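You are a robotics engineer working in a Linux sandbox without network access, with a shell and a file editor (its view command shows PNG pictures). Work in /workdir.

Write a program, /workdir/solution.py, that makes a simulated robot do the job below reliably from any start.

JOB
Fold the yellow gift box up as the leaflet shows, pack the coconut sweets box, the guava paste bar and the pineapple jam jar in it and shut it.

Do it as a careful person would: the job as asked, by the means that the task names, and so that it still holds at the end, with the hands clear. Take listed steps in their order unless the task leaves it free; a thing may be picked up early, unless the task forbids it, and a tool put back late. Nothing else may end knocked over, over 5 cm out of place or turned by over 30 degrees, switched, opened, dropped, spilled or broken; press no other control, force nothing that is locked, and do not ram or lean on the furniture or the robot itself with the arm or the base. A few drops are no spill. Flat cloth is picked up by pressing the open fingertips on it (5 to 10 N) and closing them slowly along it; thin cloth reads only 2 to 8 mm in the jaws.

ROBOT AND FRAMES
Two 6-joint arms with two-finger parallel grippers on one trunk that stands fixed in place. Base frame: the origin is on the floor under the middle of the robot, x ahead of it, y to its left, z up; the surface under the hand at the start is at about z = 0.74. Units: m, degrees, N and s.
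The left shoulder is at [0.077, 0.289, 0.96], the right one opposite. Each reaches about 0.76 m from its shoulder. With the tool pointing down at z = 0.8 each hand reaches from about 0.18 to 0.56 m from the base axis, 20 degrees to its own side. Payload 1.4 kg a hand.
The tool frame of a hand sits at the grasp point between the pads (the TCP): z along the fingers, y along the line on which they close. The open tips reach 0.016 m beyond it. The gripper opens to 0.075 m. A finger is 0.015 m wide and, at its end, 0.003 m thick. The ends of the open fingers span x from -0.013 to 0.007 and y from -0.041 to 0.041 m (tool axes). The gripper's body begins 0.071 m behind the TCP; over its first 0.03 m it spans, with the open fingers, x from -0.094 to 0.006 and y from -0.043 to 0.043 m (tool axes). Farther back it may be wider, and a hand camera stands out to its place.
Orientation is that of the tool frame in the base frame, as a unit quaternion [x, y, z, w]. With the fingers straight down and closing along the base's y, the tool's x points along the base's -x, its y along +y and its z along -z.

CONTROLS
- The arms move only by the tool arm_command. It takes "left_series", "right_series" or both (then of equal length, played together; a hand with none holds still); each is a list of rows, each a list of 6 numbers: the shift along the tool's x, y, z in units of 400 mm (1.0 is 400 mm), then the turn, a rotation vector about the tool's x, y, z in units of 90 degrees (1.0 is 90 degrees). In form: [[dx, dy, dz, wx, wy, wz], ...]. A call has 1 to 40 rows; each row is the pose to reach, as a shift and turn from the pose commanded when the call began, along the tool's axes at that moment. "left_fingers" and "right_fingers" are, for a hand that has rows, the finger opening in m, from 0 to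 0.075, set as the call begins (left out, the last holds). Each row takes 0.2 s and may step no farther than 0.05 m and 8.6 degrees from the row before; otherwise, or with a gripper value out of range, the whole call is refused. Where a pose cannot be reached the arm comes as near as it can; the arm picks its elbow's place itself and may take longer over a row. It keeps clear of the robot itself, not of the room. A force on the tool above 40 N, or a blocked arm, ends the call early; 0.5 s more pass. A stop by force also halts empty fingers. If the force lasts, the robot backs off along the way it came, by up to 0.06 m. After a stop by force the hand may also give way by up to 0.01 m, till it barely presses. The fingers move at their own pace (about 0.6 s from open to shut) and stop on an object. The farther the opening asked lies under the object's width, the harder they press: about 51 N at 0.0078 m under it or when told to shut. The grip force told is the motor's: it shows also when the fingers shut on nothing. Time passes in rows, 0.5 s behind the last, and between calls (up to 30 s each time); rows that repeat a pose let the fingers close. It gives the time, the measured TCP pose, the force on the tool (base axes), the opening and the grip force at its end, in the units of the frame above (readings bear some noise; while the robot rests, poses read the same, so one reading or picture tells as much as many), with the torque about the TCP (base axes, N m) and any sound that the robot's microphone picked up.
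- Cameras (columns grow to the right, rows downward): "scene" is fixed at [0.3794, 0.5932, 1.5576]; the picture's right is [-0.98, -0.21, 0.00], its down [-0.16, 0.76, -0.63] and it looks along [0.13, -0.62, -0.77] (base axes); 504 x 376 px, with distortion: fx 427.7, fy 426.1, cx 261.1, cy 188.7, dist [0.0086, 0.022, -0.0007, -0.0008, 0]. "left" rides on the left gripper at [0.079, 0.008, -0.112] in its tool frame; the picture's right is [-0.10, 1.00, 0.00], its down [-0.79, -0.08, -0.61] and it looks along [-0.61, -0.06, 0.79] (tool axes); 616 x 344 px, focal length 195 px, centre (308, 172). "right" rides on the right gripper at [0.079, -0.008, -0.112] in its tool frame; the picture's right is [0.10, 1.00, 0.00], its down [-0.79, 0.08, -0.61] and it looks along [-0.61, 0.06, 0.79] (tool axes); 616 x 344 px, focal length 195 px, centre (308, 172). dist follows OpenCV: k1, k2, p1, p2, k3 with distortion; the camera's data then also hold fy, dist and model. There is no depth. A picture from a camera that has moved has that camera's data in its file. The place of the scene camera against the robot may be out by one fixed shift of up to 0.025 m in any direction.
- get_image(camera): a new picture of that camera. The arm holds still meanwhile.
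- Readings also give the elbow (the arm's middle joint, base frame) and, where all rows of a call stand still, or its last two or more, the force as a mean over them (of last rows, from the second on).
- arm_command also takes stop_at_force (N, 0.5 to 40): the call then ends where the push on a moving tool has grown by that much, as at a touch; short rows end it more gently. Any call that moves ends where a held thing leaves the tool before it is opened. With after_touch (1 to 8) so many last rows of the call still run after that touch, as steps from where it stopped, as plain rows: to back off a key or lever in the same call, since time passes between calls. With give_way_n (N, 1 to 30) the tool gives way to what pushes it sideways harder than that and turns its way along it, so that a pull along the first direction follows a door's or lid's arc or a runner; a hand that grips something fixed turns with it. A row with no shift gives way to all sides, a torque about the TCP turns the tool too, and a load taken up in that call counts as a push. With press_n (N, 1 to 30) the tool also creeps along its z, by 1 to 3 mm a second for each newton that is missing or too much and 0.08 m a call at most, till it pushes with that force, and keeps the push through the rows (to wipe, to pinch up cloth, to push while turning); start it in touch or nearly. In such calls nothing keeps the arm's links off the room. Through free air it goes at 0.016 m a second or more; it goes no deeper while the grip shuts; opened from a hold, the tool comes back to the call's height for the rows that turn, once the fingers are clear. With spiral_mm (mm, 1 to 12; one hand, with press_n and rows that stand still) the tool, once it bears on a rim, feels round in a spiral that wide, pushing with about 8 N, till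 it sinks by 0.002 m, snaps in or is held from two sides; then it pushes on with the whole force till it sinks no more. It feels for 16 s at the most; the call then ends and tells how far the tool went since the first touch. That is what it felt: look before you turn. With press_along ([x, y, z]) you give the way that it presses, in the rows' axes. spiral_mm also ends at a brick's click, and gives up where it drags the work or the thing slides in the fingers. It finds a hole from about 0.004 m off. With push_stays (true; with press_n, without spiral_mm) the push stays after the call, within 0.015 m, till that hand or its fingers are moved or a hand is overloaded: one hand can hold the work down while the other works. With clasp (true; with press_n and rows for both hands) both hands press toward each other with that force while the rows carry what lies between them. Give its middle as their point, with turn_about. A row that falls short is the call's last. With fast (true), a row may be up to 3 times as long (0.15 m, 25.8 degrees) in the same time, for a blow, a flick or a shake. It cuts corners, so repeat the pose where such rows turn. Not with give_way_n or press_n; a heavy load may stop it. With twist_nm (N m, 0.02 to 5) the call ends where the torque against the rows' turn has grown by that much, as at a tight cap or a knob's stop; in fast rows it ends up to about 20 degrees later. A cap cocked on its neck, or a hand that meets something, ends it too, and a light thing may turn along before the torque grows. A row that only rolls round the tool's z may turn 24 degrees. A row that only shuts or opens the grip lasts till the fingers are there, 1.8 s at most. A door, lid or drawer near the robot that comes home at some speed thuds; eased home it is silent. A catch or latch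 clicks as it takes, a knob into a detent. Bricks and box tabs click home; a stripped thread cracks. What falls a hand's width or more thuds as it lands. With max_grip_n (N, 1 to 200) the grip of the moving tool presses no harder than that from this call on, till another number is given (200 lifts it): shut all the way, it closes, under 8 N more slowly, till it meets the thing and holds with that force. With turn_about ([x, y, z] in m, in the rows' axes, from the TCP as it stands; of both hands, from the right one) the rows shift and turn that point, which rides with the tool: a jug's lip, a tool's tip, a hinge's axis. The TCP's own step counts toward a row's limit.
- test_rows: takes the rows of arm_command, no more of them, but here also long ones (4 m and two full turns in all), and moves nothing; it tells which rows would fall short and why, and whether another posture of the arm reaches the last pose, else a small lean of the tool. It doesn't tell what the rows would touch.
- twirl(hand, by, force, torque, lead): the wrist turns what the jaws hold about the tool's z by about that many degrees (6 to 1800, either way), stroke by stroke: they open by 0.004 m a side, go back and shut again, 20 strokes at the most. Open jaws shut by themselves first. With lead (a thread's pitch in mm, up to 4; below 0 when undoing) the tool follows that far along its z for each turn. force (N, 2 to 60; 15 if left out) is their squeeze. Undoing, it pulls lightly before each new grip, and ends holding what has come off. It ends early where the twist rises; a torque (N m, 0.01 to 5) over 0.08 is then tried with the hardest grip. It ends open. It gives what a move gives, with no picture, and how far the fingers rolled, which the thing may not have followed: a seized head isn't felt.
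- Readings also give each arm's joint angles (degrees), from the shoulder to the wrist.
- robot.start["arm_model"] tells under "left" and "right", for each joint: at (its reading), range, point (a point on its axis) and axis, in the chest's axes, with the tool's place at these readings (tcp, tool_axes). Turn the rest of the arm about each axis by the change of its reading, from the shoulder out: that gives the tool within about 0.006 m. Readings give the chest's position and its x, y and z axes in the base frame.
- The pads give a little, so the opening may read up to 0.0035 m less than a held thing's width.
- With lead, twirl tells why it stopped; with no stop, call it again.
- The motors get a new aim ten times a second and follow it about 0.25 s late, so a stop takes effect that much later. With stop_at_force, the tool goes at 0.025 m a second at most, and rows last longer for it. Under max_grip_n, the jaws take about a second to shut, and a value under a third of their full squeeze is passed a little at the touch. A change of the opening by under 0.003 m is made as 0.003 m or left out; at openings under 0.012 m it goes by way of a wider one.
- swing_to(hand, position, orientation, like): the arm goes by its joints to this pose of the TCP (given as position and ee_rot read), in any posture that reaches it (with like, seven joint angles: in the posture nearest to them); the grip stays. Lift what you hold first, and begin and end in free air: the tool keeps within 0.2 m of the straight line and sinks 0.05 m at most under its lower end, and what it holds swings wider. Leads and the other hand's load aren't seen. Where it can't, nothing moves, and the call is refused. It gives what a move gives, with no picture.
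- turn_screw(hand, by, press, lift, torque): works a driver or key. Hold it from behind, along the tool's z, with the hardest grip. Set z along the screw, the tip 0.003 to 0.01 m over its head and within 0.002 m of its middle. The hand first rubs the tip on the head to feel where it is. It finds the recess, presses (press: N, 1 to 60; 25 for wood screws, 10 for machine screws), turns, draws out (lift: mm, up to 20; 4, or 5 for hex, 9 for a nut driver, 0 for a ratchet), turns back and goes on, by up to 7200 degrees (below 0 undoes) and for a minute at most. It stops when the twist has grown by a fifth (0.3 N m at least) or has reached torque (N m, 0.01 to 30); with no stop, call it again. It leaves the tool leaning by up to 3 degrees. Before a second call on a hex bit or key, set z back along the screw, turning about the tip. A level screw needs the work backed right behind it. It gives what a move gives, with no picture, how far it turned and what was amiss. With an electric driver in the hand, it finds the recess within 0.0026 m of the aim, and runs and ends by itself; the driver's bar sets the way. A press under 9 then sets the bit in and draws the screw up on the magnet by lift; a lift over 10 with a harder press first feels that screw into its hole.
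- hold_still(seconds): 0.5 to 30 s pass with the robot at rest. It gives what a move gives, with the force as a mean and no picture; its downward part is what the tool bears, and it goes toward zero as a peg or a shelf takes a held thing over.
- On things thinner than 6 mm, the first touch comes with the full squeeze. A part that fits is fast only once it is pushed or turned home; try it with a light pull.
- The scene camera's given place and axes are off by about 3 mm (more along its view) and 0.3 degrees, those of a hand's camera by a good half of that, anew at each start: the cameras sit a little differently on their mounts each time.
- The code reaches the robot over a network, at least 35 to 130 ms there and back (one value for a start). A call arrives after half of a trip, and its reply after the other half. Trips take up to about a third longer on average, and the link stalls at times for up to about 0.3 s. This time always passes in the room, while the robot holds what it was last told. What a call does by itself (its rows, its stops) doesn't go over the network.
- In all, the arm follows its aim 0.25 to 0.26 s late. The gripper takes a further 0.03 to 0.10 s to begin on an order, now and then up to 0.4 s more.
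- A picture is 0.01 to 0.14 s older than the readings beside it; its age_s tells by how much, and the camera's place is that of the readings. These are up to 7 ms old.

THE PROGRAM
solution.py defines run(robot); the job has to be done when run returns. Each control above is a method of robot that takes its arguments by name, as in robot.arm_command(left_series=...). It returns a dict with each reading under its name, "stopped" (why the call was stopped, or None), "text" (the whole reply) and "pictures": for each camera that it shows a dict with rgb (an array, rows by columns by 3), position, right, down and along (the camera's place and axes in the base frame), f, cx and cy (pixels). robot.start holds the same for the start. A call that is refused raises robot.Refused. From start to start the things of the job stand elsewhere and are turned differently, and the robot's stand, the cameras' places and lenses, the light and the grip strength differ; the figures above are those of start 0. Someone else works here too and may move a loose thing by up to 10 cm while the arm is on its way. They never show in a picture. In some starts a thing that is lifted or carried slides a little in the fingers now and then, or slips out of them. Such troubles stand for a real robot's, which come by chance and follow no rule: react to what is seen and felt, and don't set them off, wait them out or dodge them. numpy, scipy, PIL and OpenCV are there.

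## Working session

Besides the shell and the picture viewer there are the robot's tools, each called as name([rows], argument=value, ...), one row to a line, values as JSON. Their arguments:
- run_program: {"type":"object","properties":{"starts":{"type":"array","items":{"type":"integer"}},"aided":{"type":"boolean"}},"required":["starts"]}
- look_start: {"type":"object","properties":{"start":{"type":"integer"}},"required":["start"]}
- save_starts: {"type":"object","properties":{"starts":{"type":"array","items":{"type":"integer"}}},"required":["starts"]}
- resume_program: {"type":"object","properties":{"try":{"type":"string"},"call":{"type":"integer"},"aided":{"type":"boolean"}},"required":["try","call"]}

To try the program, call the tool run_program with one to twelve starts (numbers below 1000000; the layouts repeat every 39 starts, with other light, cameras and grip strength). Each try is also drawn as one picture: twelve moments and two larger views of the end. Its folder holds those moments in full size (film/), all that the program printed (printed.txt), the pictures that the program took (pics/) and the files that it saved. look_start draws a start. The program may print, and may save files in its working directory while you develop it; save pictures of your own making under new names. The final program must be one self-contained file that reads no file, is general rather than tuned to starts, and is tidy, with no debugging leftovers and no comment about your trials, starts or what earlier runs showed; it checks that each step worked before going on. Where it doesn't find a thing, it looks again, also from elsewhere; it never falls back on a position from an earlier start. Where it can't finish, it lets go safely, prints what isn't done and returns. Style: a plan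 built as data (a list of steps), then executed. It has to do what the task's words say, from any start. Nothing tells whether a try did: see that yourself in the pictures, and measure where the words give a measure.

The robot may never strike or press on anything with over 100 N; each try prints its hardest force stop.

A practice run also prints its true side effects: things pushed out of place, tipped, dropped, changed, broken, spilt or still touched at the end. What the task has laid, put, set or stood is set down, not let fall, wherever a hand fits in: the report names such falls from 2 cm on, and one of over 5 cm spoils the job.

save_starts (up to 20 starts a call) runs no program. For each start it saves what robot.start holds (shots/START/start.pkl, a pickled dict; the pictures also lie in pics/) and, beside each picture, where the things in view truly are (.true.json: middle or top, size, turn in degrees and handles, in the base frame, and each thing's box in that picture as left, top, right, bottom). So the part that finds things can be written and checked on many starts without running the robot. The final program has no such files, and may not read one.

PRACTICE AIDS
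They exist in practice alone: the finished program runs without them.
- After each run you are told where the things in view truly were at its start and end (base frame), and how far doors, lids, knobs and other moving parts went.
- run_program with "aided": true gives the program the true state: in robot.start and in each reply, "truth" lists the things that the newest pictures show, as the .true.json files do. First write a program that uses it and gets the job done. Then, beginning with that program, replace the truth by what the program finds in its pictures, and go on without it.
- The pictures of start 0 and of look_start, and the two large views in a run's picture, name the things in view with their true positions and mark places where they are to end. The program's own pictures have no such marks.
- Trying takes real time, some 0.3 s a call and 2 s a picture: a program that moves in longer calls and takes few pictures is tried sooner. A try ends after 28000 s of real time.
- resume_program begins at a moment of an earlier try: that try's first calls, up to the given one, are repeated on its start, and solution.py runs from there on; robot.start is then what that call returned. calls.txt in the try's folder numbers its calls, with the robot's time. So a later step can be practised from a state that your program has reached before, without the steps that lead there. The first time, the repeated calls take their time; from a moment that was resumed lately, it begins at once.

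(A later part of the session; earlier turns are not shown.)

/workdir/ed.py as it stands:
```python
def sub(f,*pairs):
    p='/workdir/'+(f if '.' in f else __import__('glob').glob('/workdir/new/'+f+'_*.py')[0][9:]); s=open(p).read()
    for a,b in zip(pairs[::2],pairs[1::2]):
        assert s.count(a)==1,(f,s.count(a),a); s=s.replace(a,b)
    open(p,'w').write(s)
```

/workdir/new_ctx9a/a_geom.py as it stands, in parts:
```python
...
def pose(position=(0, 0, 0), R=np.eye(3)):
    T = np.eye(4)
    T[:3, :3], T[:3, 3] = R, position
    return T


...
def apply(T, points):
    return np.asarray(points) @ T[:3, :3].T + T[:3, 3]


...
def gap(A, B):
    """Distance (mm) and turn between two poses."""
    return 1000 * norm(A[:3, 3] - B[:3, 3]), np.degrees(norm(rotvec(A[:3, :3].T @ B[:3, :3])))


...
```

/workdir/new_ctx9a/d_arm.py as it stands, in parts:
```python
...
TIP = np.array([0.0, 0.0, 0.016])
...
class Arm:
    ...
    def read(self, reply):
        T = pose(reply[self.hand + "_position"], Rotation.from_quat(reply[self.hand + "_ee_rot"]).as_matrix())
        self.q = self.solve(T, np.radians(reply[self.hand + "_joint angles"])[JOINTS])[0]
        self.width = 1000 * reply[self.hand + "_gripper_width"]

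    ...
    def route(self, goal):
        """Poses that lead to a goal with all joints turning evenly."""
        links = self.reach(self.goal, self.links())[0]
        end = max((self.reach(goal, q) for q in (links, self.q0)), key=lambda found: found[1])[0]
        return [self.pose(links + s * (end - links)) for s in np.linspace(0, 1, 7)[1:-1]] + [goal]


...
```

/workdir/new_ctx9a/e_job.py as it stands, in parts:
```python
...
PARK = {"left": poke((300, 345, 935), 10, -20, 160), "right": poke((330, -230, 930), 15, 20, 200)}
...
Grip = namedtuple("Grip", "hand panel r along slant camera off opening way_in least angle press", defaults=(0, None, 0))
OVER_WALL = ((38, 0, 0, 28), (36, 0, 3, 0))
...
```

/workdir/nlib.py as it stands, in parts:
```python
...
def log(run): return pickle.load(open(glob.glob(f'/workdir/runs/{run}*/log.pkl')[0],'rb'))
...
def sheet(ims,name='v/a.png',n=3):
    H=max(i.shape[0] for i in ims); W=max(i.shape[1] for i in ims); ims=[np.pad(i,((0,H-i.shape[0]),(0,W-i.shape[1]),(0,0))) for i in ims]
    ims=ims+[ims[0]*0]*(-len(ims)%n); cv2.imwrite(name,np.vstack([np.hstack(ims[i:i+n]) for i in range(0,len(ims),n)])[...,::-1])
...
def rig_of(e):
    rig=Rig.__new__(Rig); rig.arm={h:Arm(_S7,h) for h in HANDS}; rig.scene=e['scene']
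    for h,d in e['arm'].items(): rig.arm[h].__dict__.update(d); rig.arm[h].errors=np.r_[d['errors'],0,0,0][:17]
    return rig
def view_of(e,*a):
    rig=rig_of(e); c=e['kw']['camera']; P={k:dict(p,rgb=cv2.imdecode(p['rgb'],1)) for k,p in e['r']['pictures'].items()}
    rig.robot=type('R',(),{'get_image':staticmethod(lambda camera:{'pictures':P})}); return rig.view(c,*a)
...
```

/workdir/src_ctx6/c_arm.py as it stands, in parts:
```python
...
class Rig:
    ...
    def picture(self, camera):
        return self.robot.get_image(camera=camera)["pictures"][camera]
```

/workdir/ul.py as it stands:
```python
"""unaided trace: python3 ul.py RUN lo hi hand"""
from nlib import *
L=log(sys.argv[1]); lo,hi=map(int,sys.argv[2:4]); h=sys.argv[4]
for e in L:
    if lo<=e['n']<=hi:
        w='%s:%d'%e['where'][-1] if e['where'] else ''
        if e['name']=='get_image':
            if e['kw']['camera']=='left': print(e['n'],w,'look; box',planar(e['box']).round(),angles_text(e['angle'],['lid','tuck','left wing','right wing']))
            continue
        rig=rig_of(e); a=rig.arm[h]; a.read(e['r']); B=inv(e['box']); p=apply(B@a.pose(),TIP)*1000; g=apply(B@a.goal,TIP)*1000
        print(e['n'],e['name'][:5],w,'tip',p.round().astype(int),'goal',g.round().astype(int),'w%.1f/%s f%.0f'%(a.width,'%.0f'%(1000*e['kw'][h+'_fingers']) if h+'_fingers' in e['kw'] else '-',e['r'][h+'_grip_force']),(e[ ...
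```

View /workdir/v/a.png

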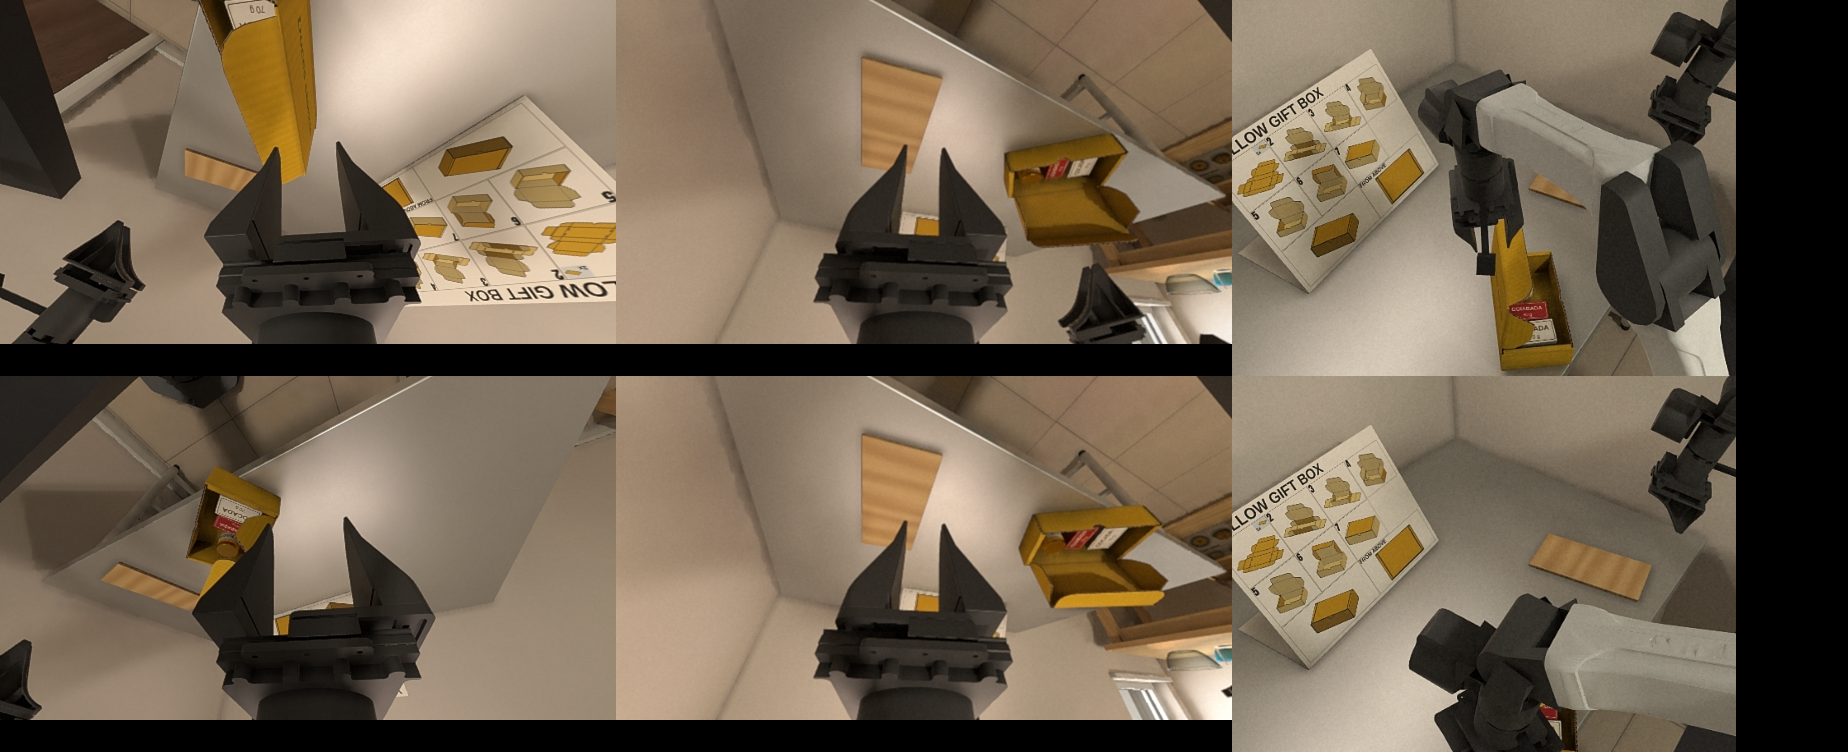

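```bash
cd /workdir; cat tr.py; ./nmk "last=20,run='087_start201',first=18,attempts=1"; python3 ul.py 087_start201 520 535 left; python3 ul.py 087_start202 510 527 left
```

```text
"""trace: python3 tr.py RUN lo hi [angle names]"""
from nlib import *
L=log(sys.argv[1]); lo,hi=map(int,sys.argv[2:4]); names=sys.argv[4].split(',') if len(sys.argv)>4 else None; last={}; B=None
for e in L:
    if not lo<=e['n']<=hi or e['name']=='get_image': continue
    Bt,A=truth_of(e); B=B if Bt is None else Bt; rig=rig_of(e); w=[x for x in e['where'] if x[0]!='prepare']; s='%d %s:%d'%(e['n'],*w[-1])+(':%d'%w[-2][1] if len(w)>1 else '') if e['where'] else str(e['n'])
    for h,a in rig.arm.items():
        q0=a.q; a.read(e['r'])
        if np.abs(a.q-q0).max()>.01 or h+'_fingers' in e['kw']:
            p=apply(inv(e['box'])@a.pose(),TIP)*1000; d=p-apply(inv(e['box'])@a.goal,TIP)*1000; s+=' %s(%d,%d,%d)e(%d,%d,%d)a%.0f w%.1f'%(h[0],*p.round(),*d.round(),gap(a.pose(),a.goal)[1],a.width)
    if B is not None: s+=' box%+d,%+d,%+d'%tuple((planar(inv(e['box'])@e.get('gauge',np.eye(4))@B)).round())
    b=[t for t in e['r']['truth'] if t['name']=='yellow gift box']
    if b and (b[0].get('tilt') or b[0]['centre'][2]>.742): s+=' z%d t%d'%(b[0]['centre'][2]*1000-741,b[0].get('tilt',0))
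    ch=[k for k in A if (short(k) in names if names else abs(A[k]-last.get(k,0))>1.5)]; last.update({k:A[k] for k in ch})
    print(s,angles_text(A,ch),'click' if 'click' in e['r']['text'] else '',(e['r']['stopped'] or '')[:30])
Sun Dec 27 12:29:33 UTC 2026
resume 087_start201 506
520 arm_c prepare:1413 tip [-99 311 195] goal [-99 312 195] w66.6/- f0 
521 arm_c fold_flap:1042 tip [ 62 177 143] goal [ 63 175 146] w0.0/0 f23 
522 fold_flap:1042 look; box [401.  33.   0.] lid9 tuck0 Lw0 Rw93
525 arm_c fold_flap:1043 tip [ 73 162 126] goal [ 76 162 128] w0.0/- f23 
526 arm_c fold_flap:1044 tip [ 57 119 114] goal [ 58 119 115] w0.0/- f24 
527 arm_c fold_flap:1047 tip [ 32 112 111] goal [ 28 110 111] w0.0/- f23 
528 arm_c fold_flap:1047 tip [ 12  80 110] goal [ 19  84 109] w0.0/- f24 
529 arm_c fold_flap:1047 tip [ 38  64 114] goal [ 34  61 112] w0.0/- f23 
530 hold_ fold_flap:1048 tip [ 39  64 113] goal [ 34  61 112] w0.0/- f23 
531 arm_c fold_flap:1049 tip [ 33 147 142] goal [ 31 147 141] w0.0/- f23 
532 fold_flap:1051 look; box [402.  35.   0.] lid9 tuck0 Lw88 Rw93
535 arm_c prepare:1413 tip [-107  308  196] goal [-107  309  195] w0.0/- f23 
510 hold_ prepare:1413 tip [-96 314 195] goal [-96 314 195] w65.3/- f0 
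511 arm_c prepare:1413 tip [-96 314 195] goal [-96 314 195] w65.3/- f0 
512 arm_c fold_flap:1042 tip [ 71 178 142] goal [ 71 175 145] w0.0/0 f38 
513 fold_flap:1042 look; box [402.  33.   1.] lid2 tuck0 Lw0 Rw72
516 arm_c fold_flap:1043 tip [ 81 163 122] goal [ 84 162 125] w0.0/- f38 
517 arm_c fold_flap:1044 tip [ 65 120 115] goal [ 66 119 115] w0.0/- f38 
518 arm_c fold_flap:1047 tip [ 35 113 114] goal [ 35 110 114] w0.0/- f38 
519 arm_c fold_flap:1047 tip [ 21  81 114] goal [ 26  84 114] w0.0/- f39 
520 arm_c fold_flap:1047 tip [ 43  66 112] goal [ 41  61 114] w0.0/- f38 
521 hold_ fold_flap:1048 tip [ 44  66 112] goal [ 41  61 114] w0.0/- f38 
522 arm_c fold_flap:1049 tip [ 39 149 145] goal [ 38 147 144] w0.0/- f39 
523 fold_flap:1051 look; box [401.  34.   1.] lid2 tuck0 Lw88 Rw72
526 arm_c prepare:1413 tip [-99 314 197] goal [-98 313 195] w0.0/- f38 
527 arm_c prepare:1413 tip [-99 314 197] goal [-98 313 195] w0.0/- f38 
```

resume_program(try="087_start201", call=506, aided=true)

```text
start 201: the program ran to its end; ended at 990 s after 106 calls; force stops 0; side effects: none; picture: runs/088_start201/film.png
truly, at the start (base frame, m): yellow gift box middle [0.48, 0.069, 0.741], turned -105.0 degrees; coconut sweets box middle [0.566, -0.212, 0.765], turned -77.0 degrees; yellow gift box inside top [0.484, 0.068, 0.743], turned -105.0 degrees; guava paste bar middle [0.483, -0.228, 0.762], turned -77.0 degrees; pineapple jam jar middle [0.402, -0.243, 0.769], turned -80.0 degrees; yellow gift box right front ear middle [0.371, -0.025, 0.741], turned to -0.0 degrees (shut 90.0, open 0.0); yellow gift box front wall middle [0.402, 0.09, 0.741], turned to 0.0 degrees (shut 90.0, open 0.0); yellow gift box right inner wall middle [0.432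, -0.106, 0.741], turned to 0.0 degrees (shut 90.0, open 0.0); sweets board middle [0.483, -0.228, 0.745], turned -80.0 degrees; yellow gift box right wall top middle [0.44, -0.079, 0.741], turned to 0.0 degrees (shut 90.0, open 0.0); yellow gift box right outer wall middle [0.447, -0.051, 0.741], turned to -0.0 degrees (shut 90.0, open 0.0); yellow gift box left front ear middle [0.434, 0.205, 0.741], turned to -0.0 degrees (shut 90.0, open 0.0); yellow gift box right back ear middle [0.526, -0.068, 0.741], turned to 0.0 degrees (shut 90.0, open 0.0); yellow gift box left outer wall middle [0.513, 0.188, 0.741], turned to -0.0 degrees (shut 90.0, open 0.0); yellow gift box back wall middle [0.56, 0.047, 0.741], turned to -0.0 degrees (shut 90.0, open 0.0); yellow gift box left wall top middle [0.521, 0.216, 0.741], turned to 0.0 degrees (shut 90.0, open 0.0)
truly, at the end (base frame, m): yellow gift box middle [0.375, 0.121, 0.741], turned -59.0 degrees; coconut sweets box middle [0.348, 0.166, 0.758], turned -146.0 degrees; yellow gift box inside top [0.378, 0.123, 0.743], turned -59.0 degrees; guava paste bar middle [0.375, 0.129, 0.755], turned -149.0 degrees; pineapple jam jar middle [0.41, 0.085, 0.762], turned -107.0 degrees; yellow gift box left lid wing middle [0.351, 0.216, 0.844], turned to 70.6 degrees (shut 90.0, open 0.0); yellow gift box left wall top middle [0.326, 0.203, 0.792], turned to 94.5 degrees (shut 90.0, open 0.0); yellow gift box left outer wall middle [0.324, 0.205, 0.767], turned to 89.5 degrees (shut 90.0, open 0.0); yellow gift box left inner wall middle [0.327, 0.199, 0.767], turned to 84.7 degrees (shut 90.0, open 0.0); yellow gift box tuck flap middle [0.387, 0.128, 0.893], turned to 96.3 degrees (shut 90.0, open 0.0); yellow gift box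 lid middle [0.414, 0.145, 0.846], turned to 12.4 degrees (shut 90.0, open 0.0); sweets board middle [0.483, -0.228, 0.745], turned -80.0 degrees; yellow gift box back wall middle [0.424, 0.151, 0.767], turned to 89.1 degrees (shut 90.0, open 0.0); yellow gift box front wall middle [0.327, 0.092, 0.767], turned to 89.7 degrees (shut 90.0, open 0.0); yellow gift box right wall top middle [0.424, 0.04, 0.793], turned to 82.9 degrees (shut 90.0, open 0.0); yellow gift box right lid wing middle [0.444, 0.061, 0.844], turned to 87.8 degrees (shut 90.0, open 0.0)
truly, parts that move: yellow gift box right front ear turns from 90 (shut) to 0 (open) degrees: -0 at the start, -0 to 154.6 on the way, 89.5 at the end; yellow gift box front wall turns from 90 (shut) to 0 (open) degrees: 0 at the start, 0 to 96.7 on the way, 89.7 at the end; yellow gift box right inner wall turns from 90 (shut) to 0 (open) degrees: 0 at the start, 0 to 109.8 on the way, 96.3 at the end; yellow gift box right wall top turns from 90 (shut) to 0 (open) degrees: 0 at the start, 0 to 98.6 on the way, 82.9 at the end; yellow gift box right outer wall turns from 90 (shut) to 0 (open) degrees: -0 at the start, -0.8 to 90.5 on the way, 89.5 at the end; yellow gift box left front ear turns from 90 (shut) to 0 (open) degrees: -0 at the start, -0 to 160.3 on the way, 89.5 at the end; yellow gift box right back ear turns from 90 (shut) to 0 (open) degrees: 0 at the start, -33.9 to 151.7 on the way, 89.5 at the end; yellow gift box left outer wall turns from 90 (shut) to 0 (open) degrees: -0 at the start, -0 to 90.5 on the way, 89.5 at the end
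shut the lid: the lid crease stands at only 13 degrees
20 FAIL n612 t988 (375,121,31) lid12 tuck96 Lt94 Li85 Lw71
```

```bash
cd /workdir; cat runs/088_start201/detail.txt; python3 tr.py 088_start201 506 612 lid,tuck,Lw,Rw,back | cut -c1-170; for r in runs/08[2356]_*; do echo $r $(grep -E '^1[78] ' $r/detail.txt | sed 's/ n[0-9]* t[0-9]* ([-0-9,]*)//'); done
```

```text
18 ok n534 t856 (404,33,0) Lw88
19 ok n566 t919 (429,118,-9) lid6 tuck51
  look 580 [1. 5. 0.] Lw28
  ! 587 stopped in row 3 (left hand): the held thing left  [('shut_lid', 1351)]
  ! 589 stopped in row 3 (left hand): the held thing left  [('shut_lid', 1351)]
  look 609 [-1.  4.  1.] Lw29
  look 612 [-1.  4.  1.] Lw29
20 FAIL n612 t988 (375,121,31) lid12 tuck96 Lt94 Li85 Lw71
507 hold:789:781 r(-78,-264,190)e(-2,-2,0)a0 w0.0 box+1,-1,+0 back90 lid9 tuck-1 Lw1 Rw88  
508 hold:789:782 box+1,-1,-1 back90 lid8 tuck-1 Lw1 Rw88  
509 hold:789:782 l(46,51,151)e(2,2,0)a0 w66.6 box+1,-1,-1 back90 lid8 tuck-1 Lw1 Rw88  
510 hold:789:782 l(3,49,227)e(-1,1,2)a0 w66.6 box+1,-1,-1 back90 lid8 tuck-1 Lw1 Rw88  
511 hold:789:784 l(-92,311,196)e(1,-2,1)a1 w66.6 box+2,-1,-1 tuck-1 Lw1 Rw88  
512 hold:790:741 r(2,-51,220)e(-2,-3,-5)a1 w66.2 box+1,-1,+0 back90 lid8 tuck-1 Lw1 Rw88  
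516 hold:790:743 r(40,-50,181)e(-2,-2,-3)a0 w66.2 box+0,+0,+0 back90 lid8 tuck-1 Lw1 Rw88  
517 hold:790:744 r(42,-50,149)e(-1,-2,-3)a0 w66.2 box+0,+0,+0 back90 lid8 tuck-1 Lw1 Rw88  
518 hold:790:746 r(42,-49,151)e(-1,-1,-1)a0 w16.3 box+0,+0,+0 back90 lid8 tuck-1 Lw1 Rw88  
519 hold:790:746 box+0,+0,+0 back90 lid8 tuck-1 Lw1 Rw88  
520 hold:794 box+0,+0,+0 back90 lid8 tuck-1 Lw1 Rw88  
521 fold_flap:1042:712 l(62,177,142)e(-1,2,-3)a1 w0.0 box+0,+0,+0 back90 lid8 tuck-1 Lw1 Rw88  
525 fold_flap:1043 l(71,162,126)e(-5,0,-2)a1 w0.0 box+0,-2,+0 back90 lid8 tuck-1 Lw1 Rw88  
526 fold_flap:1044 l(58,119,114)e(-1,-1,-1)a1 w0.0 box+0,-2,+0 back90 lid8 tuck-1 Lw1 Rw88  
527 fold_flap:1047 l(32,112,111)e(4,3,0)a1 w0.0 box-1,-2,+0 back90 lid8 tuck-1 Lw37 Rw88  
528 fold_flap:1047 l(11,80,108)e(-7,-4,-1)a2 w0.0 box-1,-2,+0 back90 lid8 tuck-1 Lw107 Rw88  
529 fold_flap:1047 l(37,65,111)e(4,4,0)a1 w0.0 r(43,-53,149)e(1,-3,-2)a1 w2.6 box+2,-2,-1 back90 lid8 tuck-0 Lw149 Rw88  
530 fold_flap:1048 box+2,-2,-1 back90 lid9 tuck-0 Lw150 Rw88  
531 fold_flap:1049 l(34,147,141)e(3,-1,0)a1 w0.0 box+2,-2,-1 back90 lid9 tuck-0 Lw88 Rw88  
535 hold:789:781 l(-105,309,195)e(-1,-1,0)a0 w0.0 box+0,-2,+0 back90 lid9 tuck-0 Lw88 Rw88  
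536 hold:789:782 r(42,-51,152)e(1,-1,0)a0 w2.6 box-1,-2,+1 back90 lid9 tuck0 Lw88 Rw88  
537 hold:789:782 r(41,-50,152)e(0,0,0)a0 w65.6 box-1,-2,+1 back90 lid9 tuck0 Lw88 Rw88  
538 hold:789:782 r(0,-49,222)e(-2,-1,-2)a1 w65.6 box-1,-2,+1 back90 lid9 tuck0 Lw88 Rw88  
539 hold:789:784 r(-75,-266,190)e(-1,0,0)a0 w65.6 box-1,-2,+1 lid9 tuck0 Lw88 Rw88  
540 hold:790:741 l(-15,95,96)e(-3,1,-4)a1 w30.1 box-1,-2,+1 back90 lid9 tuck0 Lw88 Rw88  
544 hold:790:743 l(-17,99,65)e(-5,1,-5)a1 w30.1 box+0,-3,+0 back90 lid9 tuck0 Lw88 Rw88  
545 hold:790:744 l(-16,97,29)e(-4,2,-5)a1 w30.1 box+0,-3,+0 back90 lid9 tuck0 Lw88  
546 hold:790:746 l(-11,93,34)e(1,-2,0)a0 w9.0 box+0,-2,+0 back90 lid8 tuck0 Lw88  
547 hold:793:760 l(30,179,33)e(-2,0,-1)a1 w9.0 box+26,+82,-9 back90 lid8 tuck0 Lw88  
551 hold:794 box+0,-2,+0 back90 lid8 tuck0 Lw88  
552 fold_tuck:1297:712 r(21,-30,225)e(-2,-2,-4)a1 w33.6 box+0,-2,+0 back90 lid8 tuck0 Lw88 Rw88  
556 fold_tuck:1299 r(30,-30,189)e(-1,-2,-4)a0 w33.6 box+0,-2,+0 back90 lid8 tuck0 Lw88 Rw88  
557 fold_tuck:1300:728 r(27,-28,191)e(-4,0,-2)a1 w2.2 box+0,-2,+0 back90 lid10 tuck13 Lw88 Rw88  
558 fold_tuck:1302 r(29,-30,188)e(-3,-2,1)a1 w2.2 box+0,-1,+0 back89 lid7 tuck31 Lw88 Rw88  
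559 fold_tuck:1303 r(22,-31,162)e(3,-3,1)a1 w2.2 box+0,-1,+0 back88 lid5 tuck87 Lw88 Rw88  
560 fold_tuck:1304 box+1,-1,+0 back88 lid5 tuck87 Lw88 Rw88  
561 fold_tuck:1305 r(27,-29,181)e(2,-1,2)a1 w2.2 box+1,-1,+0 back88 lid4 tuck56 Lw88 Rw88  
562 fold_tuck:1306 r(25,-29,177)e(0,-1,-2)a0 w26.2 box+1,-1,+0 back89 lid6 tuck51 Lw88 Rw88  
563 fold_tuck:1307 r(-10,-27,198)e(0,1,-3)a0 w26.2 box+1,-1,+0 back89 lid6 tuck51 Lw88 Rw88  
567 hold:793:759 r(-40,-361,190)e(0,0,0)a1 w26.2 box+1,-1,+0 back89 lid5 tuck51 Lw88  
568 hold:793:760 l(-96,47,34)e(2,-5,0)a1 w9.0 box-14,-3,+52 back89 lid5 tuck51 Lw88  
572 hold:794 l(-12,95,33)e(-4,-4,-1)a1 w9.0 box+0,+0,+0 back89 lid5 tuck51 Lw88  
573 clear:782:771 box+0,+1,+0 back89 lid5 tuck51 Lw88  
574 clear:782:772 l(-10,103,31)e(-2,4,-3)a1 w29.8 box+0,+1,+0 back89 lid5 tuck51 Lw88  
575 clear:782:774 l(-12,94,102)e(0,0,1)a0 w29.8 box+0,+1,+0 back89 lid5 tuck51 Lw88 Rw88  
576 clear:784:684 l(70,241,196)e(-1,-1,1)a1 w29.8 box+1,+2,-1 back89 lid6 tuck51 Lw71 Rw88  
577 shut_lid:1340:712 l(69,10,209)e(-1,0,-1)a0 w43.8 box+1,+2,-1 back89 lid6 tuck51 Lw71 Rw88  
581 shut_lid:1342 l(49,12,178)e(1,2,-1)a0 w43.8 box-4,-3,+0 back89 lid6 tuck51 Lw71 Rw88  
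582 shut_lid:1347 l(41,13,166)e(-1,3,-3)a1 w43.8 box-4,-3,+0 back90 lid9 tuck52 Lw71 Rw88  
583 shut_lid:1347 l(33,12,157)e(1,2,-2)a1 w44.2 box-4,-3,+0 back90 lid13 tuck64 Lw71 Rw88  
584 shut_lid:1347 l(26,13,146)e(-2,3,-1)a1 w44.2 box-4,-3,+0 back90 lid17 tuck82 Lw71 Rw88  
585 shut_lid:1347 l(23,13,139)e(-6,3,-1)a2 w44.2 box-4,-3,+0 back90 lid18 tuck93 Lw71 Rw88  
586 shut_lid:1351 l(15,13,137)e(-7,3,-1)a2 w32.3 box-4,-3,+0 back91 lid21 tuck105 Lw71 Rw88  
587 shut_lid:1351 l(8,12,134)e(-16,2,-1)a4 w27.8 box-4,-3,+0 back91 lid24 tuck112 Lw71 Rw88  stopped in row 3 (left hand): 
588 shut_lid:1351:636 box-4,-3,+0 back91 lid24 tuck111 Lw71 Rw88  
589 shut_lid:1351 l(14,12,137)e(-11,2,1)a4 w27.5 box-4,-3,+0 back91 lid20 tuck114 Lw71 Rw88  stopped in row 3 (left hand): 
590 shut_lid:1351:636 box-4,-3,+0 back91 lid20 tuck113 Lw71 Rw88  
591 shut_lid:1351 l(19,13,135)e(-5,3,0)a2 w27.5 box-4,-3,+0 back91 lid18 tuck122 Lw71 Rw88  
592 shut_lid:1351 l(21,13,129)e(-7,3,-4)a2 w22.1 box-4,-3,+0 back91 lid18 tuck140 Lw71 Rw88  
593 shut_lid:1351 l(10,12,120)e(3,2,-3)a1 w22.1 box-4,-3,+0 back92 lid24 tuck145 Lw71 Rw88  
594 shut_lid:1351 l(4,13,115)e(13,3,8)a3 w22.4 box-4,-3,+0 back92 lid30 tuck150 Lw73 Rw88  
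595 shut_lid:1351 l(1,12,116)e(21,2,29)a7 w22.7 box-4,-3,+0 z3 t3 back92 lid32 tuck163 Lw73 Rw88  
596 shut_lid:1351 l(-5,8,121)e(21,-2,50)a9 w24.3 box-10,-7,-2 z5 t5 back92 lid33 tuck172 Lw71 Rw88  
597 shut_lid:1355 l(-10,7,114)e(21,-3,47)a10 w25.6 box-20,-7,-3 back92 lid33 tuck161 Lw68 Rw88  
598 shut_lid:1355 l(-12,9,96)e(24,-1,28)a7 w31.7 box-20,-7,-3 back92 lid32 tuck140 Lw65 Rw88  
599 shut_lid:1355 l(-14,7,90)e(28,-3,21)a8 w42.6 box-25,-6,-2 back92 lid26 tuck116 Lw70 Rw88  
600 shut_lid:1355 l(-18,6,88)e(31,-4,18)a9 w53.8 box-25,-6,-2 back92 lid26 tuck104 Lw70 Rw88  
601 shut_lid:1355 l(-12,3,79)e(40,-7,16)a10 w53.8 box-25,-6,-2 back92 lid23 tuck116 Lw70 Rw88  
602 shut_lid:1355 l(-9,3,74)e(44,-7,19)a12 w53.4 box-25,-6,-2 back92 lid22 tuck121 Lw70 Rw88  
603 shut_lid:1355 l(-8,4,74)e(45,-6,19)a12 w53.4 box-25,-6,-2 back92 lid22 tuck121 Lw70 Rw88  
604 shut_lid:1356 box-25,-6,-2 back92 lid22 tuck121 Lw70 Rw88  
605 shut_lid:1357 l(-51,6,127)e(1,-4,3)a1 w56.0 box-67,+2,+1 back91 lid12 tuck97 Lw70 Rw88  
606 shut_lid:1359:684 l(63,240,197)e(1,1,2)a0 w56.0 box-33,+23,-11 back89 lid12 tuck96 Lw71 Rw88  
runs/082_start117 17 ok Rw87 18 ok Lw86
runs/082_start118 17 ok Rw85 18 ok Lw83
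runs/082_start139
runs/082_start155 17 ok Rw86 18 ok Lw86
runs/083_start120 17 ok Rw87 18 ok Lw86
runs/083_start121 17 ok Rw88 18 ok Lw86
runs/083_start122 17 ok Rw86 18 ok Lw86
runs/083_start123
runs/083_start125
runs/083_start126 17 ok Rw87 18 ok Lw86
runs/085_start123
runs/086_start125 17 ok Rw85 18 ok Lw86
runs/086_start15 17 ok Rw86 18 ok Lw86
runs/086_start16 17 ok Rw88 18 ok Lw85
runs/086_start17 17 ok Rw87 18 FAIL Lw37 18 ok Lw87
runs/086_start29 17 ok Rw85 18 ok Lw85
```

```bash
cd /workdir; cat ndry.py; cat ngeo.py | head -80
```

```text
"""dry run of the plan against a kinematic mock: python3 ndry.py [yaw] [first] [last]"""
from ngeo import *
if not os.environ.get('P'): STIFFNESS*=1e6; FRICTION*=0
class Mock:
    class Refused(Exception): pass
    def __init__(s,k=7):
        s.k=k; s.start=st=start(k); s.arm={h:Arm(st,h) for h in HANDS}; s.r={k:v for k,v in st.items() if k!='pictures'}; s.cmd={h:a.chain(a.q)[0] for h,a in s.arm.items()}; s.bad={}; s.states=[]; s.rows=0
    def good(s,name):
        t=[t for t in things(s.k)+things(s.k,'right') if t['name']==name][0]; return pose((*t['centre'][:2],.75),rot('z',t['yaw']))
    def flag(s,what,v,extra=''):
        f=sys._getframe(2); w=[]
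        while f.f_code.co_name not in('attempt','<module>'): w.append('%s:%d'%(f.f_code.co_name,f.f_lineno)); f=f.f_back
        w=[x for x in w if x.split(':')[0] not in('call','follow','move','stay','prepare')]
        if v<s.bad.get(what,(1e9,))[0]: s.bad[what]=(round(v),extra,'<'.join(w[-3:]),len(s.states))
    def arm_command(s,**kw):
        hs=[h for h in HANDS if h+'_series' in kw]; n=len(kw[hs[0]+'_series']); s.rows+=n; J=s.job
        for h in hs:
            if h+'_fingers' in kw: s.r[h+'_gripper_width']=kw[h+'_fingers'] or (PLAN[s.spy.step].arguments[0].size[1]/1000 if PLAN[s.spy.step].action is pack and kw.get('max_grip_n') ==22 else .05 if kw.get('max_grip_n')==8 else .0025 if 'max_grip_n' in kw else 0)
        for i in range(n):
            for h in hs:
                a=s.arm[h]; row=np.array(kw[h+'_series'][i]); T=s.cmd[h]@pose(row[:3]*.4,spin(row[3:]*np.pi/2)); a.q,m=a.solve(T,a.q)
                if m<4: s.flag('reach '+h,m,np.degrees(a.q).round())
            if i==n-1 or i%3==2:
                P={h:arm_parts(h,a.q,s.r[h+'_gripper_width']) for h,a in s.arm.items()}; s.states.append((P,J.box,dict(J.angle)))
                d=dist(P['left'],P['right'],far=.02)
                if d[1]: s.flag('arms',d[0]*1000,d[1:])
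                for h in hs:
                    V=verts(P[h])
                    if V[:,1].min()<-.46: s.flag('wall',V[:,1].min()*1000)
                    if bodyx(P[h])<.175: s.flag('trunk '+h,bodyx(P[h])*1000)
                    if lowest(P[h])<.755: s.flag('table '+h,lowest(P[h])*1000-740)
                    d=dist(P[h],GOODP,far=.01)
                    if d[1] and s.spy.step<13: s.flag('goods '+h,d[0]*1000,d[1:])
                    names=[f.f_code.co_name for f,_ in __import__('traceback').walk_stack(None)]
                    d=dist([p for p in P[h] if 'travel' in names or p[0].name!='finger'],box_parts(J.box,J.angle),far=.012)
                    if d[1] and 'carry' not in names: s.flag(('travel ' if 'travel' in names else 'box ')+h,d[0]*1000,d[1:])
        for h in hs:
            a=s.arm[h]; s.cmd[h]=T=a.chain(a.q)[0]
            s.r[h+'_position']=T[:3,3].tolist(); s.r[h+'_ee_rot']=Rotation.from_matrix(T[:3,:3]).as_quat().tolist(); s.r[h+'_joint angles']=np.degrees(np.insert(a.q,2,0)).tolist()
        return dict(s.r,stopped=None,text='click' if kw.get('max_grip_n')==60 and J.rig.robot.step==12 or abs(J.rig.arm[hs[0]].push[2]+7)<.01 and J.rig.arm[hs[0]].width<1 else '')
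    def hold_still(s,seconds): return dict(s.r,stopped=None,text='')
def dry(first=1,last=99,box=(450,105,15),k=7,quiet=False):
    M=Mock(k); spy=M.spy=Spy(M); J=M.job=Dev(spy); J.box=place(*box); J.edge=306; SPY[:]=[spy]; J.rig.view=lambda c:None
    J.rig.move({h:J.rig.arm[h].route(PARK[h]) for h in HANDS})
    for i,step in list(enumerate(PLAN))[1:last+1]:
        spy.step=i; M.bad={}; M.rows=0; n=len(M.states); ok=attempt(J,step)
        if i==2: J.angle['front']=52
        if i==3: J.angle['lid']=6
        if i>=first:
            print(i,step.text,'' if ok else 'FAIL','rows',M.rows,'states',n)
            for w,v in M.bad.items(): print('     ',w,*v)
        if not ok: break
    return M
if __name__=='__main__':
    M=dry(*eval(sys.argv[1]) if len(sys.argv)>1 else ())
    if len(sys.argv)>2: sheet([draw(*M.states[i],eye=eval(sys.argv[3]) if len(sys.argv)>3 else (-.1,-.5,.45),f=700,size=(420,320)) for i in eval(sys.argv[2])])
"""offline collision model for the new sources"""
from nlib import *
src=open('/workdir/geo.py').read()
src=src[src.index('from scipy.spatial import'):src.index('def q_of')].replace("(*p,z) for p in P for z in (0,CARD)]),.003) for n,P in POLY.items()","(*p,z) for p in P.outline for z in (0,CARD)])/1000,.003) for n,P in PANELS.items()")
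src=src.replace('def cyl','def cyl').replace('HAND=','HANDP=').replace('HAND[h]','HANDP[h]')
exec(src)
_G=pickle.load(open('/workdir/goods.pkl','rb'))
GOODP=[(Part(n,np.concatenate([v for k,v in _G if (k=='sweets board')==(n=='board')]),.02),np.eye(4)) for n in ('board','goods')]
def verts(P): return np.concatenate([apply(U,p.V) for p,U in P])
def bodyx(P):
    V=np.concatenate([apply(U,p.P) for p,U in P]); return V[V[:,2]<.88,0].min(initial=1)
def lowest(parts): return min(apply(U,p.V)[:,2].min() if p.name!='finger' else 9 for p,U in parts)
def ik(h,T):
    a=ARM[h]; r=a.solve(T,a.q0)
    return r if r[1]>0 else max(r,a.solve(T,np.radians([30*SIGN[h],50,60,40,90,0])),key=lambda x:x[1])
def draw(P,B,ang,eye=(-.1,-.5,.45),f=800,size=(500,380)):
    at=B[:3,3]+[0,0,.07]
    return render([(TAB,(200,200,200)),(box_parts(B,ang),(240,190,40))]+[(P[h],(110,110,150) if h=='left' else (110,150,110)) for h in P],at+B[:3,:3]@eye,at,f=f,size=size)
```

```bash
cd /workdir; time python3 ndry.py "(1,21,(450,105,15))" 2>&1 | grep -E "^[0-9]|travel" | cut -c1-170; cat > w1.py <<'E'
from ngeo import *
L={e['n']:e for e in log('088_start201')}; e=L[575]; rig=rig_of(e); a=rig.arm['left']; a.read(e['r'])
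for T in a.route(PARK['left']):
    B=inv(e['box'])@T; print((apply(B,TIP)*1000).round(), (apply(B,(0,-.015,.016))*1000).round(), B[:3,2].round(2),B[:3,0].round(2))
E
python3 w1.py
```

```text
1 start the front wall's crease  rows 151 states 5
2 raise the front wall  rows 64 states 63
3 raise the back wall  rows 230 states 86
4 turn the box toward the robot  rows 84 states 174
5 fold the right back ear in  rows 124 states 204
6 fold the right front ear in  rows 50 states 248
7 fold the left back ear in  rows 152 states 268
8 fold the left front ear in  rows 50 states 322
9 raise the left wall  rows 72 states 342
10 lock the left wall  rows 167 states 369
      travel left 8 ('finger', 'left top') travel:38<lock_side:279 427
11 raise the right wall  rows 129 states 429
12 lock the right wall  rows 77 states 477
13 pack the coconut sweets box  rows 171 states 506
      travel left 9 ('body', 'tuck') travel:38<park:42<clear:142 522
14 pack the guava paste bar  rows 126 states 569
15 pack the pineapple jam jar  rows 121 states 616
16 turn the box back  rows 69 states 661
      travel left 9 ('finger', 'tuck') approach:70<pinch:99<hold:148 669
17 fold the right wing in  rows 104 states 686
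18 fold the left wing in  rows 137 states 724
19 fold the tuck flap  rows 147 states 774
20 shut the lid  rows 159 states 827
      travel left 2 ('finger', 'tuck') travel:38<park:42<clear:142 846
21 press the lid home  rows 48 states 887
[  5. 122. 109.] [  3. 107. 107.] [ 0.6   0.06 -0.8 ] [-0.79  0.2  -0.58]
[ 20. 148. 123.] [ 16. 135. 119.] [ 0.47  0.09 -0.88] [-0.83  0.37 -0.41]
[ 34. 174. 140.] [ 27. 162. 136.] [ 0.35  0.08 -0.93] [-0.81  0.53 -0.26]
[ 47. 199. 158.] [ 37. 188. 155.] [ 0.24  0.03 -0.97] [-0.73  0.67 -0.16]
[ 59. 222. 176.] [ 47. 213. 175.] [ 0.14 -0.05 -0.99] [-0.6   0.79 -0.13]
[ 71. 242. 195.] [ 57. 235. 195.] [ 0.08 -0.16 -0.98] [-0.44  0.88 -0.17]
real	0m10.902s
user	0m10.846s
sys	0m0.174s
```

```bash
cd /workdir; python3 - <<'E'
from ed import sub
sub('e','''SIDE = Grip("left", "left outer", 33, 12, 45, 1, -3.5, 30, OVER_WALL, press=7)''','''SIDE = Grip("left", "left outer", 33, 12, 45, 1, -3.5, 30, ((40, 0, 32, 32), *OVER_WALL), press=7)''')
E
sed -i 's/box_parts(J.box,J.angle),far=.012)/box_parts(J.box,J.angle),far=.022 if "travel" in names else .012)/; s/if i==3: J.angle\[.lid.\]=6/if i==3: J.angle["lid"]=float(os.environ.get("LID",6))/' ndry.py
for l in 0 12; do LID=$l python3 ndry.py "(1,21,(450,105,15))" 2>&1 | grep -E "^[0-9]|travel|trunk|reach" | cut -c1-150 | grep -B1 "^  " | grep -v '^--'; echo; done
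```

```text
10 lock the left wall  rows 167 states 369
      travel left 8 ('finger', 'left top') travel:38<lock_side:279 427
12 lock the right wall  rows 77 states 477
      travel right 18 ('finger', 'right top') travel:38<lock_side:279 504
19 fold the tuck flap  rows 146 states 775
      travel right 20 ('finger', 'tuck') travel:38<approach:70<fold_tuck:8 810
20 shut the lid  rows 162 states 829
      travel left 20 ('body', 'tuck') travel:38<park:42<clear:142 849

10 lock the left wall  rows 167 states 369
      travel left 8 ('finger', 'left top') travel:38<lock_side:279 427
12 lock the right wall  rows 77 states 477
      travel right 10 ('finger', 'right wing') travel:38<lock_side:279 504
13 pack the coconut sweets box  rows 171 states 506
      travel left -4 ('finger', 'tuck') travel:38<park:42<clear:142 522
19 fold the tuck flap  rows 145 states 775
      travel left 16 ('finger', 'left wing') approach:70<pinch:99<hold:148 796
      travel right 20 ('finger', 'tuck') travel:38<approach:70<fold_tuck:8 811
20 shut the lid  rows 162 states 828
      travel left 20 ('body', 'tuck') travel:38<park:42<clear:142 848
```

```bash
cd /workdir; python3 - <<'E'
from ed import sub
sub('e','''((40, 0, 32, 32), *OVER_WALL), press=7)''','''CLEAR_OF_LID, press=7)''',
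'''OVER_TUCK = (''','''CLEAR_OF_LID = ((40, 0, 32, 32), *OVER_WALL)
OVER_TUCK = (''',
'''-30 * s, -s, 0, 38, OVER_WALL, 70''','''-30 * s, -s, 0, 38, CLEAR_OF_LID, 70''')
E
for l in 0 12; do P=1 LID=$l python3 ndry.py "(1,21,(450,105,15))" 2>&1 | grep -E "^[0-9]|travel|trunk|reach|arms" | cut -c1-150 | grep -B1 "^  " | grep -v '^--'; echo; done; for r in 200 205; do echo; grep -v "^[0-9]* ok" runs/087_start$r/detail.txt; done
```

```text
10 lock the left wall  rows 171 states 378
      travel left 5 ('finger', 'left top') travel:39<lock_side:279 440
12 lock the right wall  rows 77 states 492
      travel right 20 ('finger', 'right inner') approach:71<roll_straight:220<lock_side:275 494
16 turn the box back  rows 75 states 679
      trunk left 173  approach:71<pinch:100<hold:149 690
19 fold the tuck flap  rows 149 states 796
      travel right 17 ('finger', 'tuck') travel:39<approach:71<fold_tuck:8 833

10 lock the left wall  rows 171 states 378
      travel left 5 ('finger', 'left top') travel:39<lock_side:279 440
12 lock the right wall  rows 77 states 492
      travel right 14 ('finger', 'right wing') travel:39<lock_side:279 519
13 pack the coconut sweets box  rows 175 states 521
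      travel left 19 ('finger', 'tuck') travel:39<park:43<clear:143 538
16 turn the box back  rows 75 states 679
      trunk left 173  approach:71<pinch:100<hold:149 690
17 fold the right wing in  rows 101 states 707
      arms 18 ('body', 'body') fold_flap:152 739
18 fold the left wing in  rows 140 states 744
      arms 20 ('body', 'body') fold_flap:152 791
19 fold the tuck flap  rows 149 states 796
      travel left 17 ('finger', 'left wing') approach:71<pinch:100<hold:149 817
      travel right 12 ('finger', 'tuck') travel:39<approach:71<fold_tuck:8 832


  ! 301 stopped in row 3 (left hand): the held thing left  [('lock_side', 1170)]
  ! 304 stopped in row 3 (left hand): the held thing left  [('lock_side', 1170)]
  ! 362 stopped in row 3 (right hand): the held thing left [('lock_side', 1170)]
   search 388 coco 0.71 None
   fit 391 coco 0.90 None
  ! 395 stopped in row 4 (right hand): the held thing left [('pack', 1274)]
13 FAIL n398 t602  
   search 400 coco 0.70 None
   fit 403 coco 0.88 None
   search 421 coco 0.87 None
   search 424 guav 0.74 None
   fit 427 guav 0.70 None
   search 445 guav 0.76 None
   search 448 pine 0.74 None
   fit 451 pine 0.81 None
   search 469 pine 0.78 None

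  ! 350 stopped in row 3 (right hand): the held thing left [('lock_side', 1170)]
   search 386 coco 0.76 None
   fit 389 coco 0.89 None
   search 407 coco 0.85 None
   search 410 guav 0.78 None
   fit 413 guav 0.67 None
   search 431 guav 0.75 None
   search 434 pine 0.69 None
   fit 437 pine 0.04 None
15 FAIL n440 t688  
   search 442 pine 0.75 None
   fit 445 pine 0.83 None
   search 463 pine 0.70 None
  ! 584 stopped in row 1 (left hand): the held thing left  [('shut_lid', 1351)]
```

```bash
cd /workdir; sed -n 1274p runs/087_start200/solution.py; python3 ul.py 087_start200 388 404 right | cut -c1-120; python3 - <<'E'
from nlib import *
L={e['n']:e for e in log('087_start200')}
sheet([view_of(L[k]).picture['rgb'] for k in (388,391,400)]+[view_of({e['n']:e for e in log('087_start205')}[k]).picture['rgb'] for k in (434,437,442)])
E
for o in "40, 0, 24, 40" "44, 0, 26, 44" "40, 0, 26, 52"; do sed -i "s/^CLEAR_OF_LID = (([^)]*)/CLEAR_OF_LID = (($o)/" new/e_job.py; echo $o; P=1 LID=12 python3 ndry.py "(13,21,(450,105,15))" 2>&1 | grep -E "^[0-9]|travel|trunk|reach" | cut -c1-150 | grep -B1 "^  " | grep -v '^--'; done
```

```text
    job.move("right", shift(z=37 if v < -100 else 4) @ job.rig.arm["right"].goal, step=15, load=good.size[1] - 5)
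389 arm_c pack:1271 tip [ -62 -325  116] goal [ -59 -325  117] w63.8/- f0 
390 arm_c pack:1271 tip [ -47 -333   79] goal [ -47 -333   82] w63.8/- f0 
392 arm_c pack:1271 tip [ -47 -337   20] goal [ -47 -339   20] w63.8/- f0 
393 arm_c pack:1271 tip [ -47 -338   22] goal [ -47 -339   20] w42.6/0 f21 
394 arm_c pack:1271 tip [ -47 -338   29] goal [ -47 -339   28] w42.6/- f21 
395 arm_c pack:1274 tip [ -48 -336   66] goal [ -47 -339   65] w26.6/- f0 row 4 (right hand): the held thing left the to
396 swing pack:1274 tip [ -48 -336   66] goal [ -47 -339   65] w10.6/- f0 
397 arm_c withdraw:804 tip [ -48 -336   66] goal [ -48 -336   66] w24.6/25 f0 
398 arm_c withdraw:807 tip [-259 -249  192] goal [-259 -249  190] w24.6/- f0 
399 arm_c pack:1271 tip [-104 -318  143] goal [-102 -320  145] w63.8/64 f0 
401 arm_c pack:1271 tip [ -60 -331  112] goal [ -58 -330  111] w63.8/- f0 
402 arm_c pack:1271 tip [ -48 -339   74] goal [ -46 -338   76] w63.8/- f0 
404 arm_c pack:1271 tip [ -46 -335   20] goal [ -45 -335   18] w63.8/- f0 
40, 0, 24, 40
13 pack the coconut sweets box  rows 174 states 518
      travel left 16 ('finger', 'tuck') travel:39<park:43<clear:143 534
19 fold the tuck flap  rows 151 states 792
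      travel left 11 ('finger', 'left wing') approach:71<pinch:100<hold:149 814
      travel right 12 ('finger', 'tuck') travel:39<approach:71<fold_tuck:8 829
44, 0, 26, 44
13 pack the coconut sweets box  rows 175 states 519
      travel left 19 ('finger', 'tuck') travel:39<park:43<clear:143 536
19 fold the tuck flap  rows 149 states 794
      travel left 14 ('finger', 'left wing') approach:71<pinch:100<hold:149 816
      travel right 12 ('finger', 'tuck') travel:39<approach:71<fold_tuck:8 830
40, 0, 26, 52
13 pack the coconut sweets box  rows 175 states 519
      travel left 21 ('finger', 'tuck') travel:39<park:43<clear:143 536
19 fold the tuck flap  rows 149 states 794
      travel left 14 ('finger', 'left wing') approach:71<pinch:100<hold:149 815
      travel right 12 ('finger', 'tuck') travel:39<approach:71<fold_tuck:8 830
```

View /workdir/v/a.png

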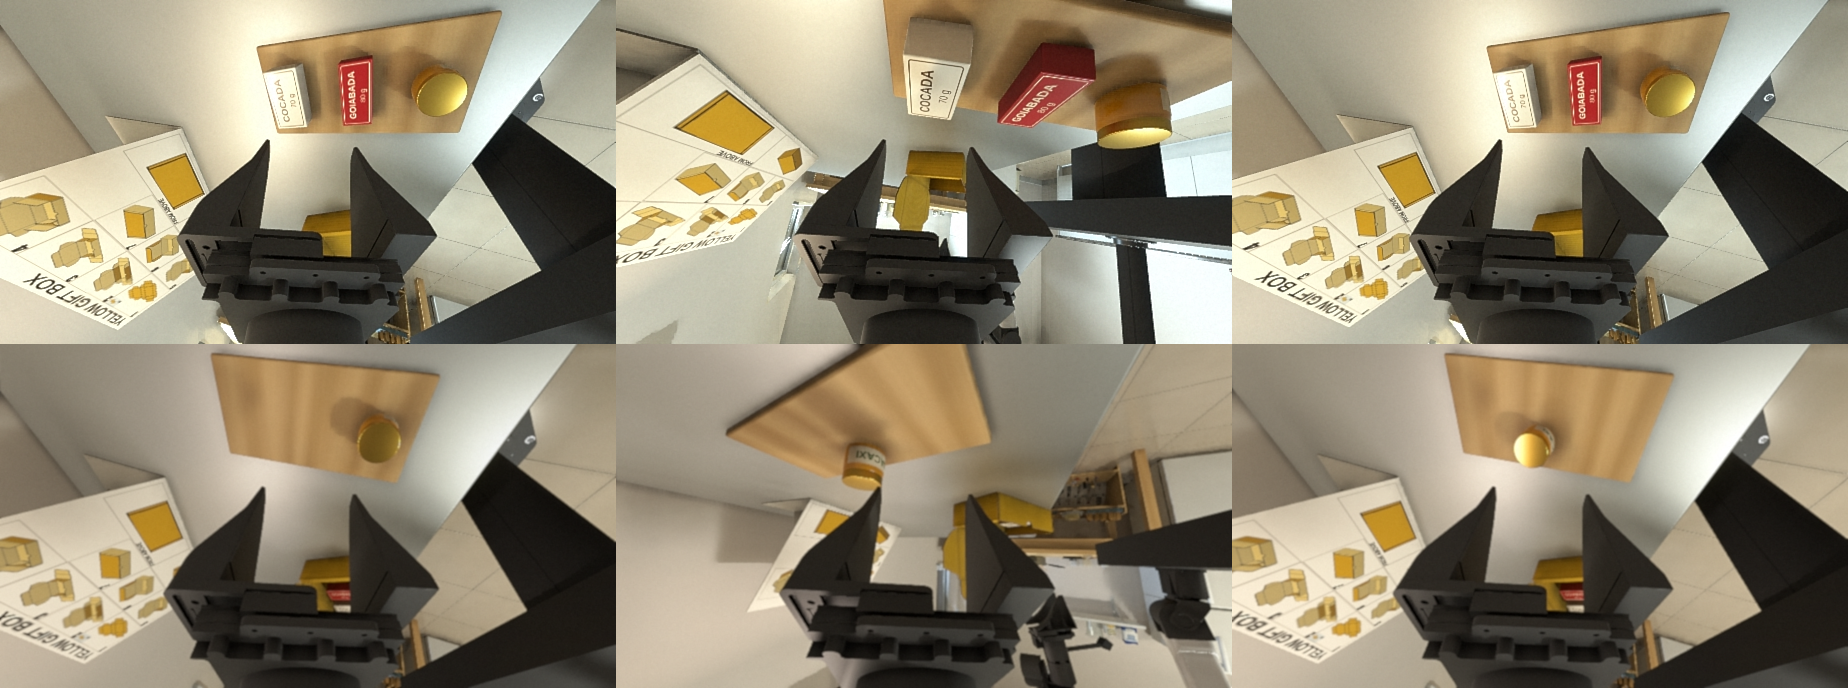

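```bash
cd /workdir; sed -i "s/^CLEAR_OF_LID = (([^)]*)/CLEAR_OF_LID = ((44, 0, 26, 44)/" new/e_job.py; cat > w2.py <<'E'
from nlib import *
for r in sorted(glob.glob('runs/08[2-9]_*')+glob.glob('runs/09*')):
    try: L=log(r[5:])
    except Exception: continue
    out=[]
    for e in L:
        if e['name']=='arm_command' and e['where'] and e['where'][-1][0]=='shut_lid' and len(e['where'])==1:
            rig=rig_of(e); a=rig.arm['left']; a.read(e['r']); out.append('%2.0f%s'%(gap(a.pose(),a.goal)[0],'!' if e['r']['stopped'] else ''))
    if out: print(r[5:].ljust(13),*out)
E
python3 w2.py
```

```text
082_start117   2  4  3  3  2  4  5  5!  5  6  6  5  3  2  2  5  7  7  7  7  3
082_start118   4  6  5  5  6  6  7  7  8  8  6  5  4  3  4  6  6  7  7  2
082_start155   2  4  3  3  5  6  6  8  9  8  7  5  4  4  5  7  6  6  7  4
083_start120   1  4  4  4  6  5  7  7  7  7  6  5  4  2  4  5  5  6  6  3
083_start121   3  3  3  3  5  5  6  8  9  8  6  4  4  4  4  7  7  7  8  4
083_start122   2  3  3  3  4  5  5  5 23!  6  5  5  4  5  2  2  5  5  5  5  3
083_start126   2  4  4  5  6  7  7  7  7  7  6  5  4  4  5  7  7  8  9  1
086_start125   1  2  2  3  4  6  7  9 10  9  7  6  5  4  6  7  6  7  7  4
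086_start15    3  4  3  4  4  5  6  7  8  8  6  4  2  3  5  7  6  7  7  5
086_start16    2  5  4  3  4  4  4  5  6  5  4  3  2  1  3  6  5  6  6  4
086_start17    2  4  4  4  5  7  7  7  9  8  6  5  3  3  4  7  6  7  6  4
086_start29    1  3  3  4  5  6  6  8  9  9  6  6  3  3  4  6  5  6  6  4
087_start200   4  5  3  4  6  6  7  8  8  7  6  5  4  3  4  6  6  6  7  4
087_start201   2  4  3  3  4  7 13!  7!  5  6  6 16 35 51 49 37 40 21 27 33 32  3!  2
087_start202   2  4  4  4  5  4  7  7  8  8  6  4  5  3  4  7  6  7  8  5
087_start203   1  3  3  3  4  5  7  9 11 10  8  5  5  4  5  7  7  7  7  4
087_start204   3  5  4  4  6  6  6  5  5  5  4  4  3  3  4  7  7  8  9  3
087_start205   2  5  3  3  4  5  6  6 31!  7  7  6  4  5  3  3  6  4  6  6  4
088_start201   2  4  3  4  7  8 15! 11!  6  8  4 15 34 52 49 35 33 34 41 45 46  5
```

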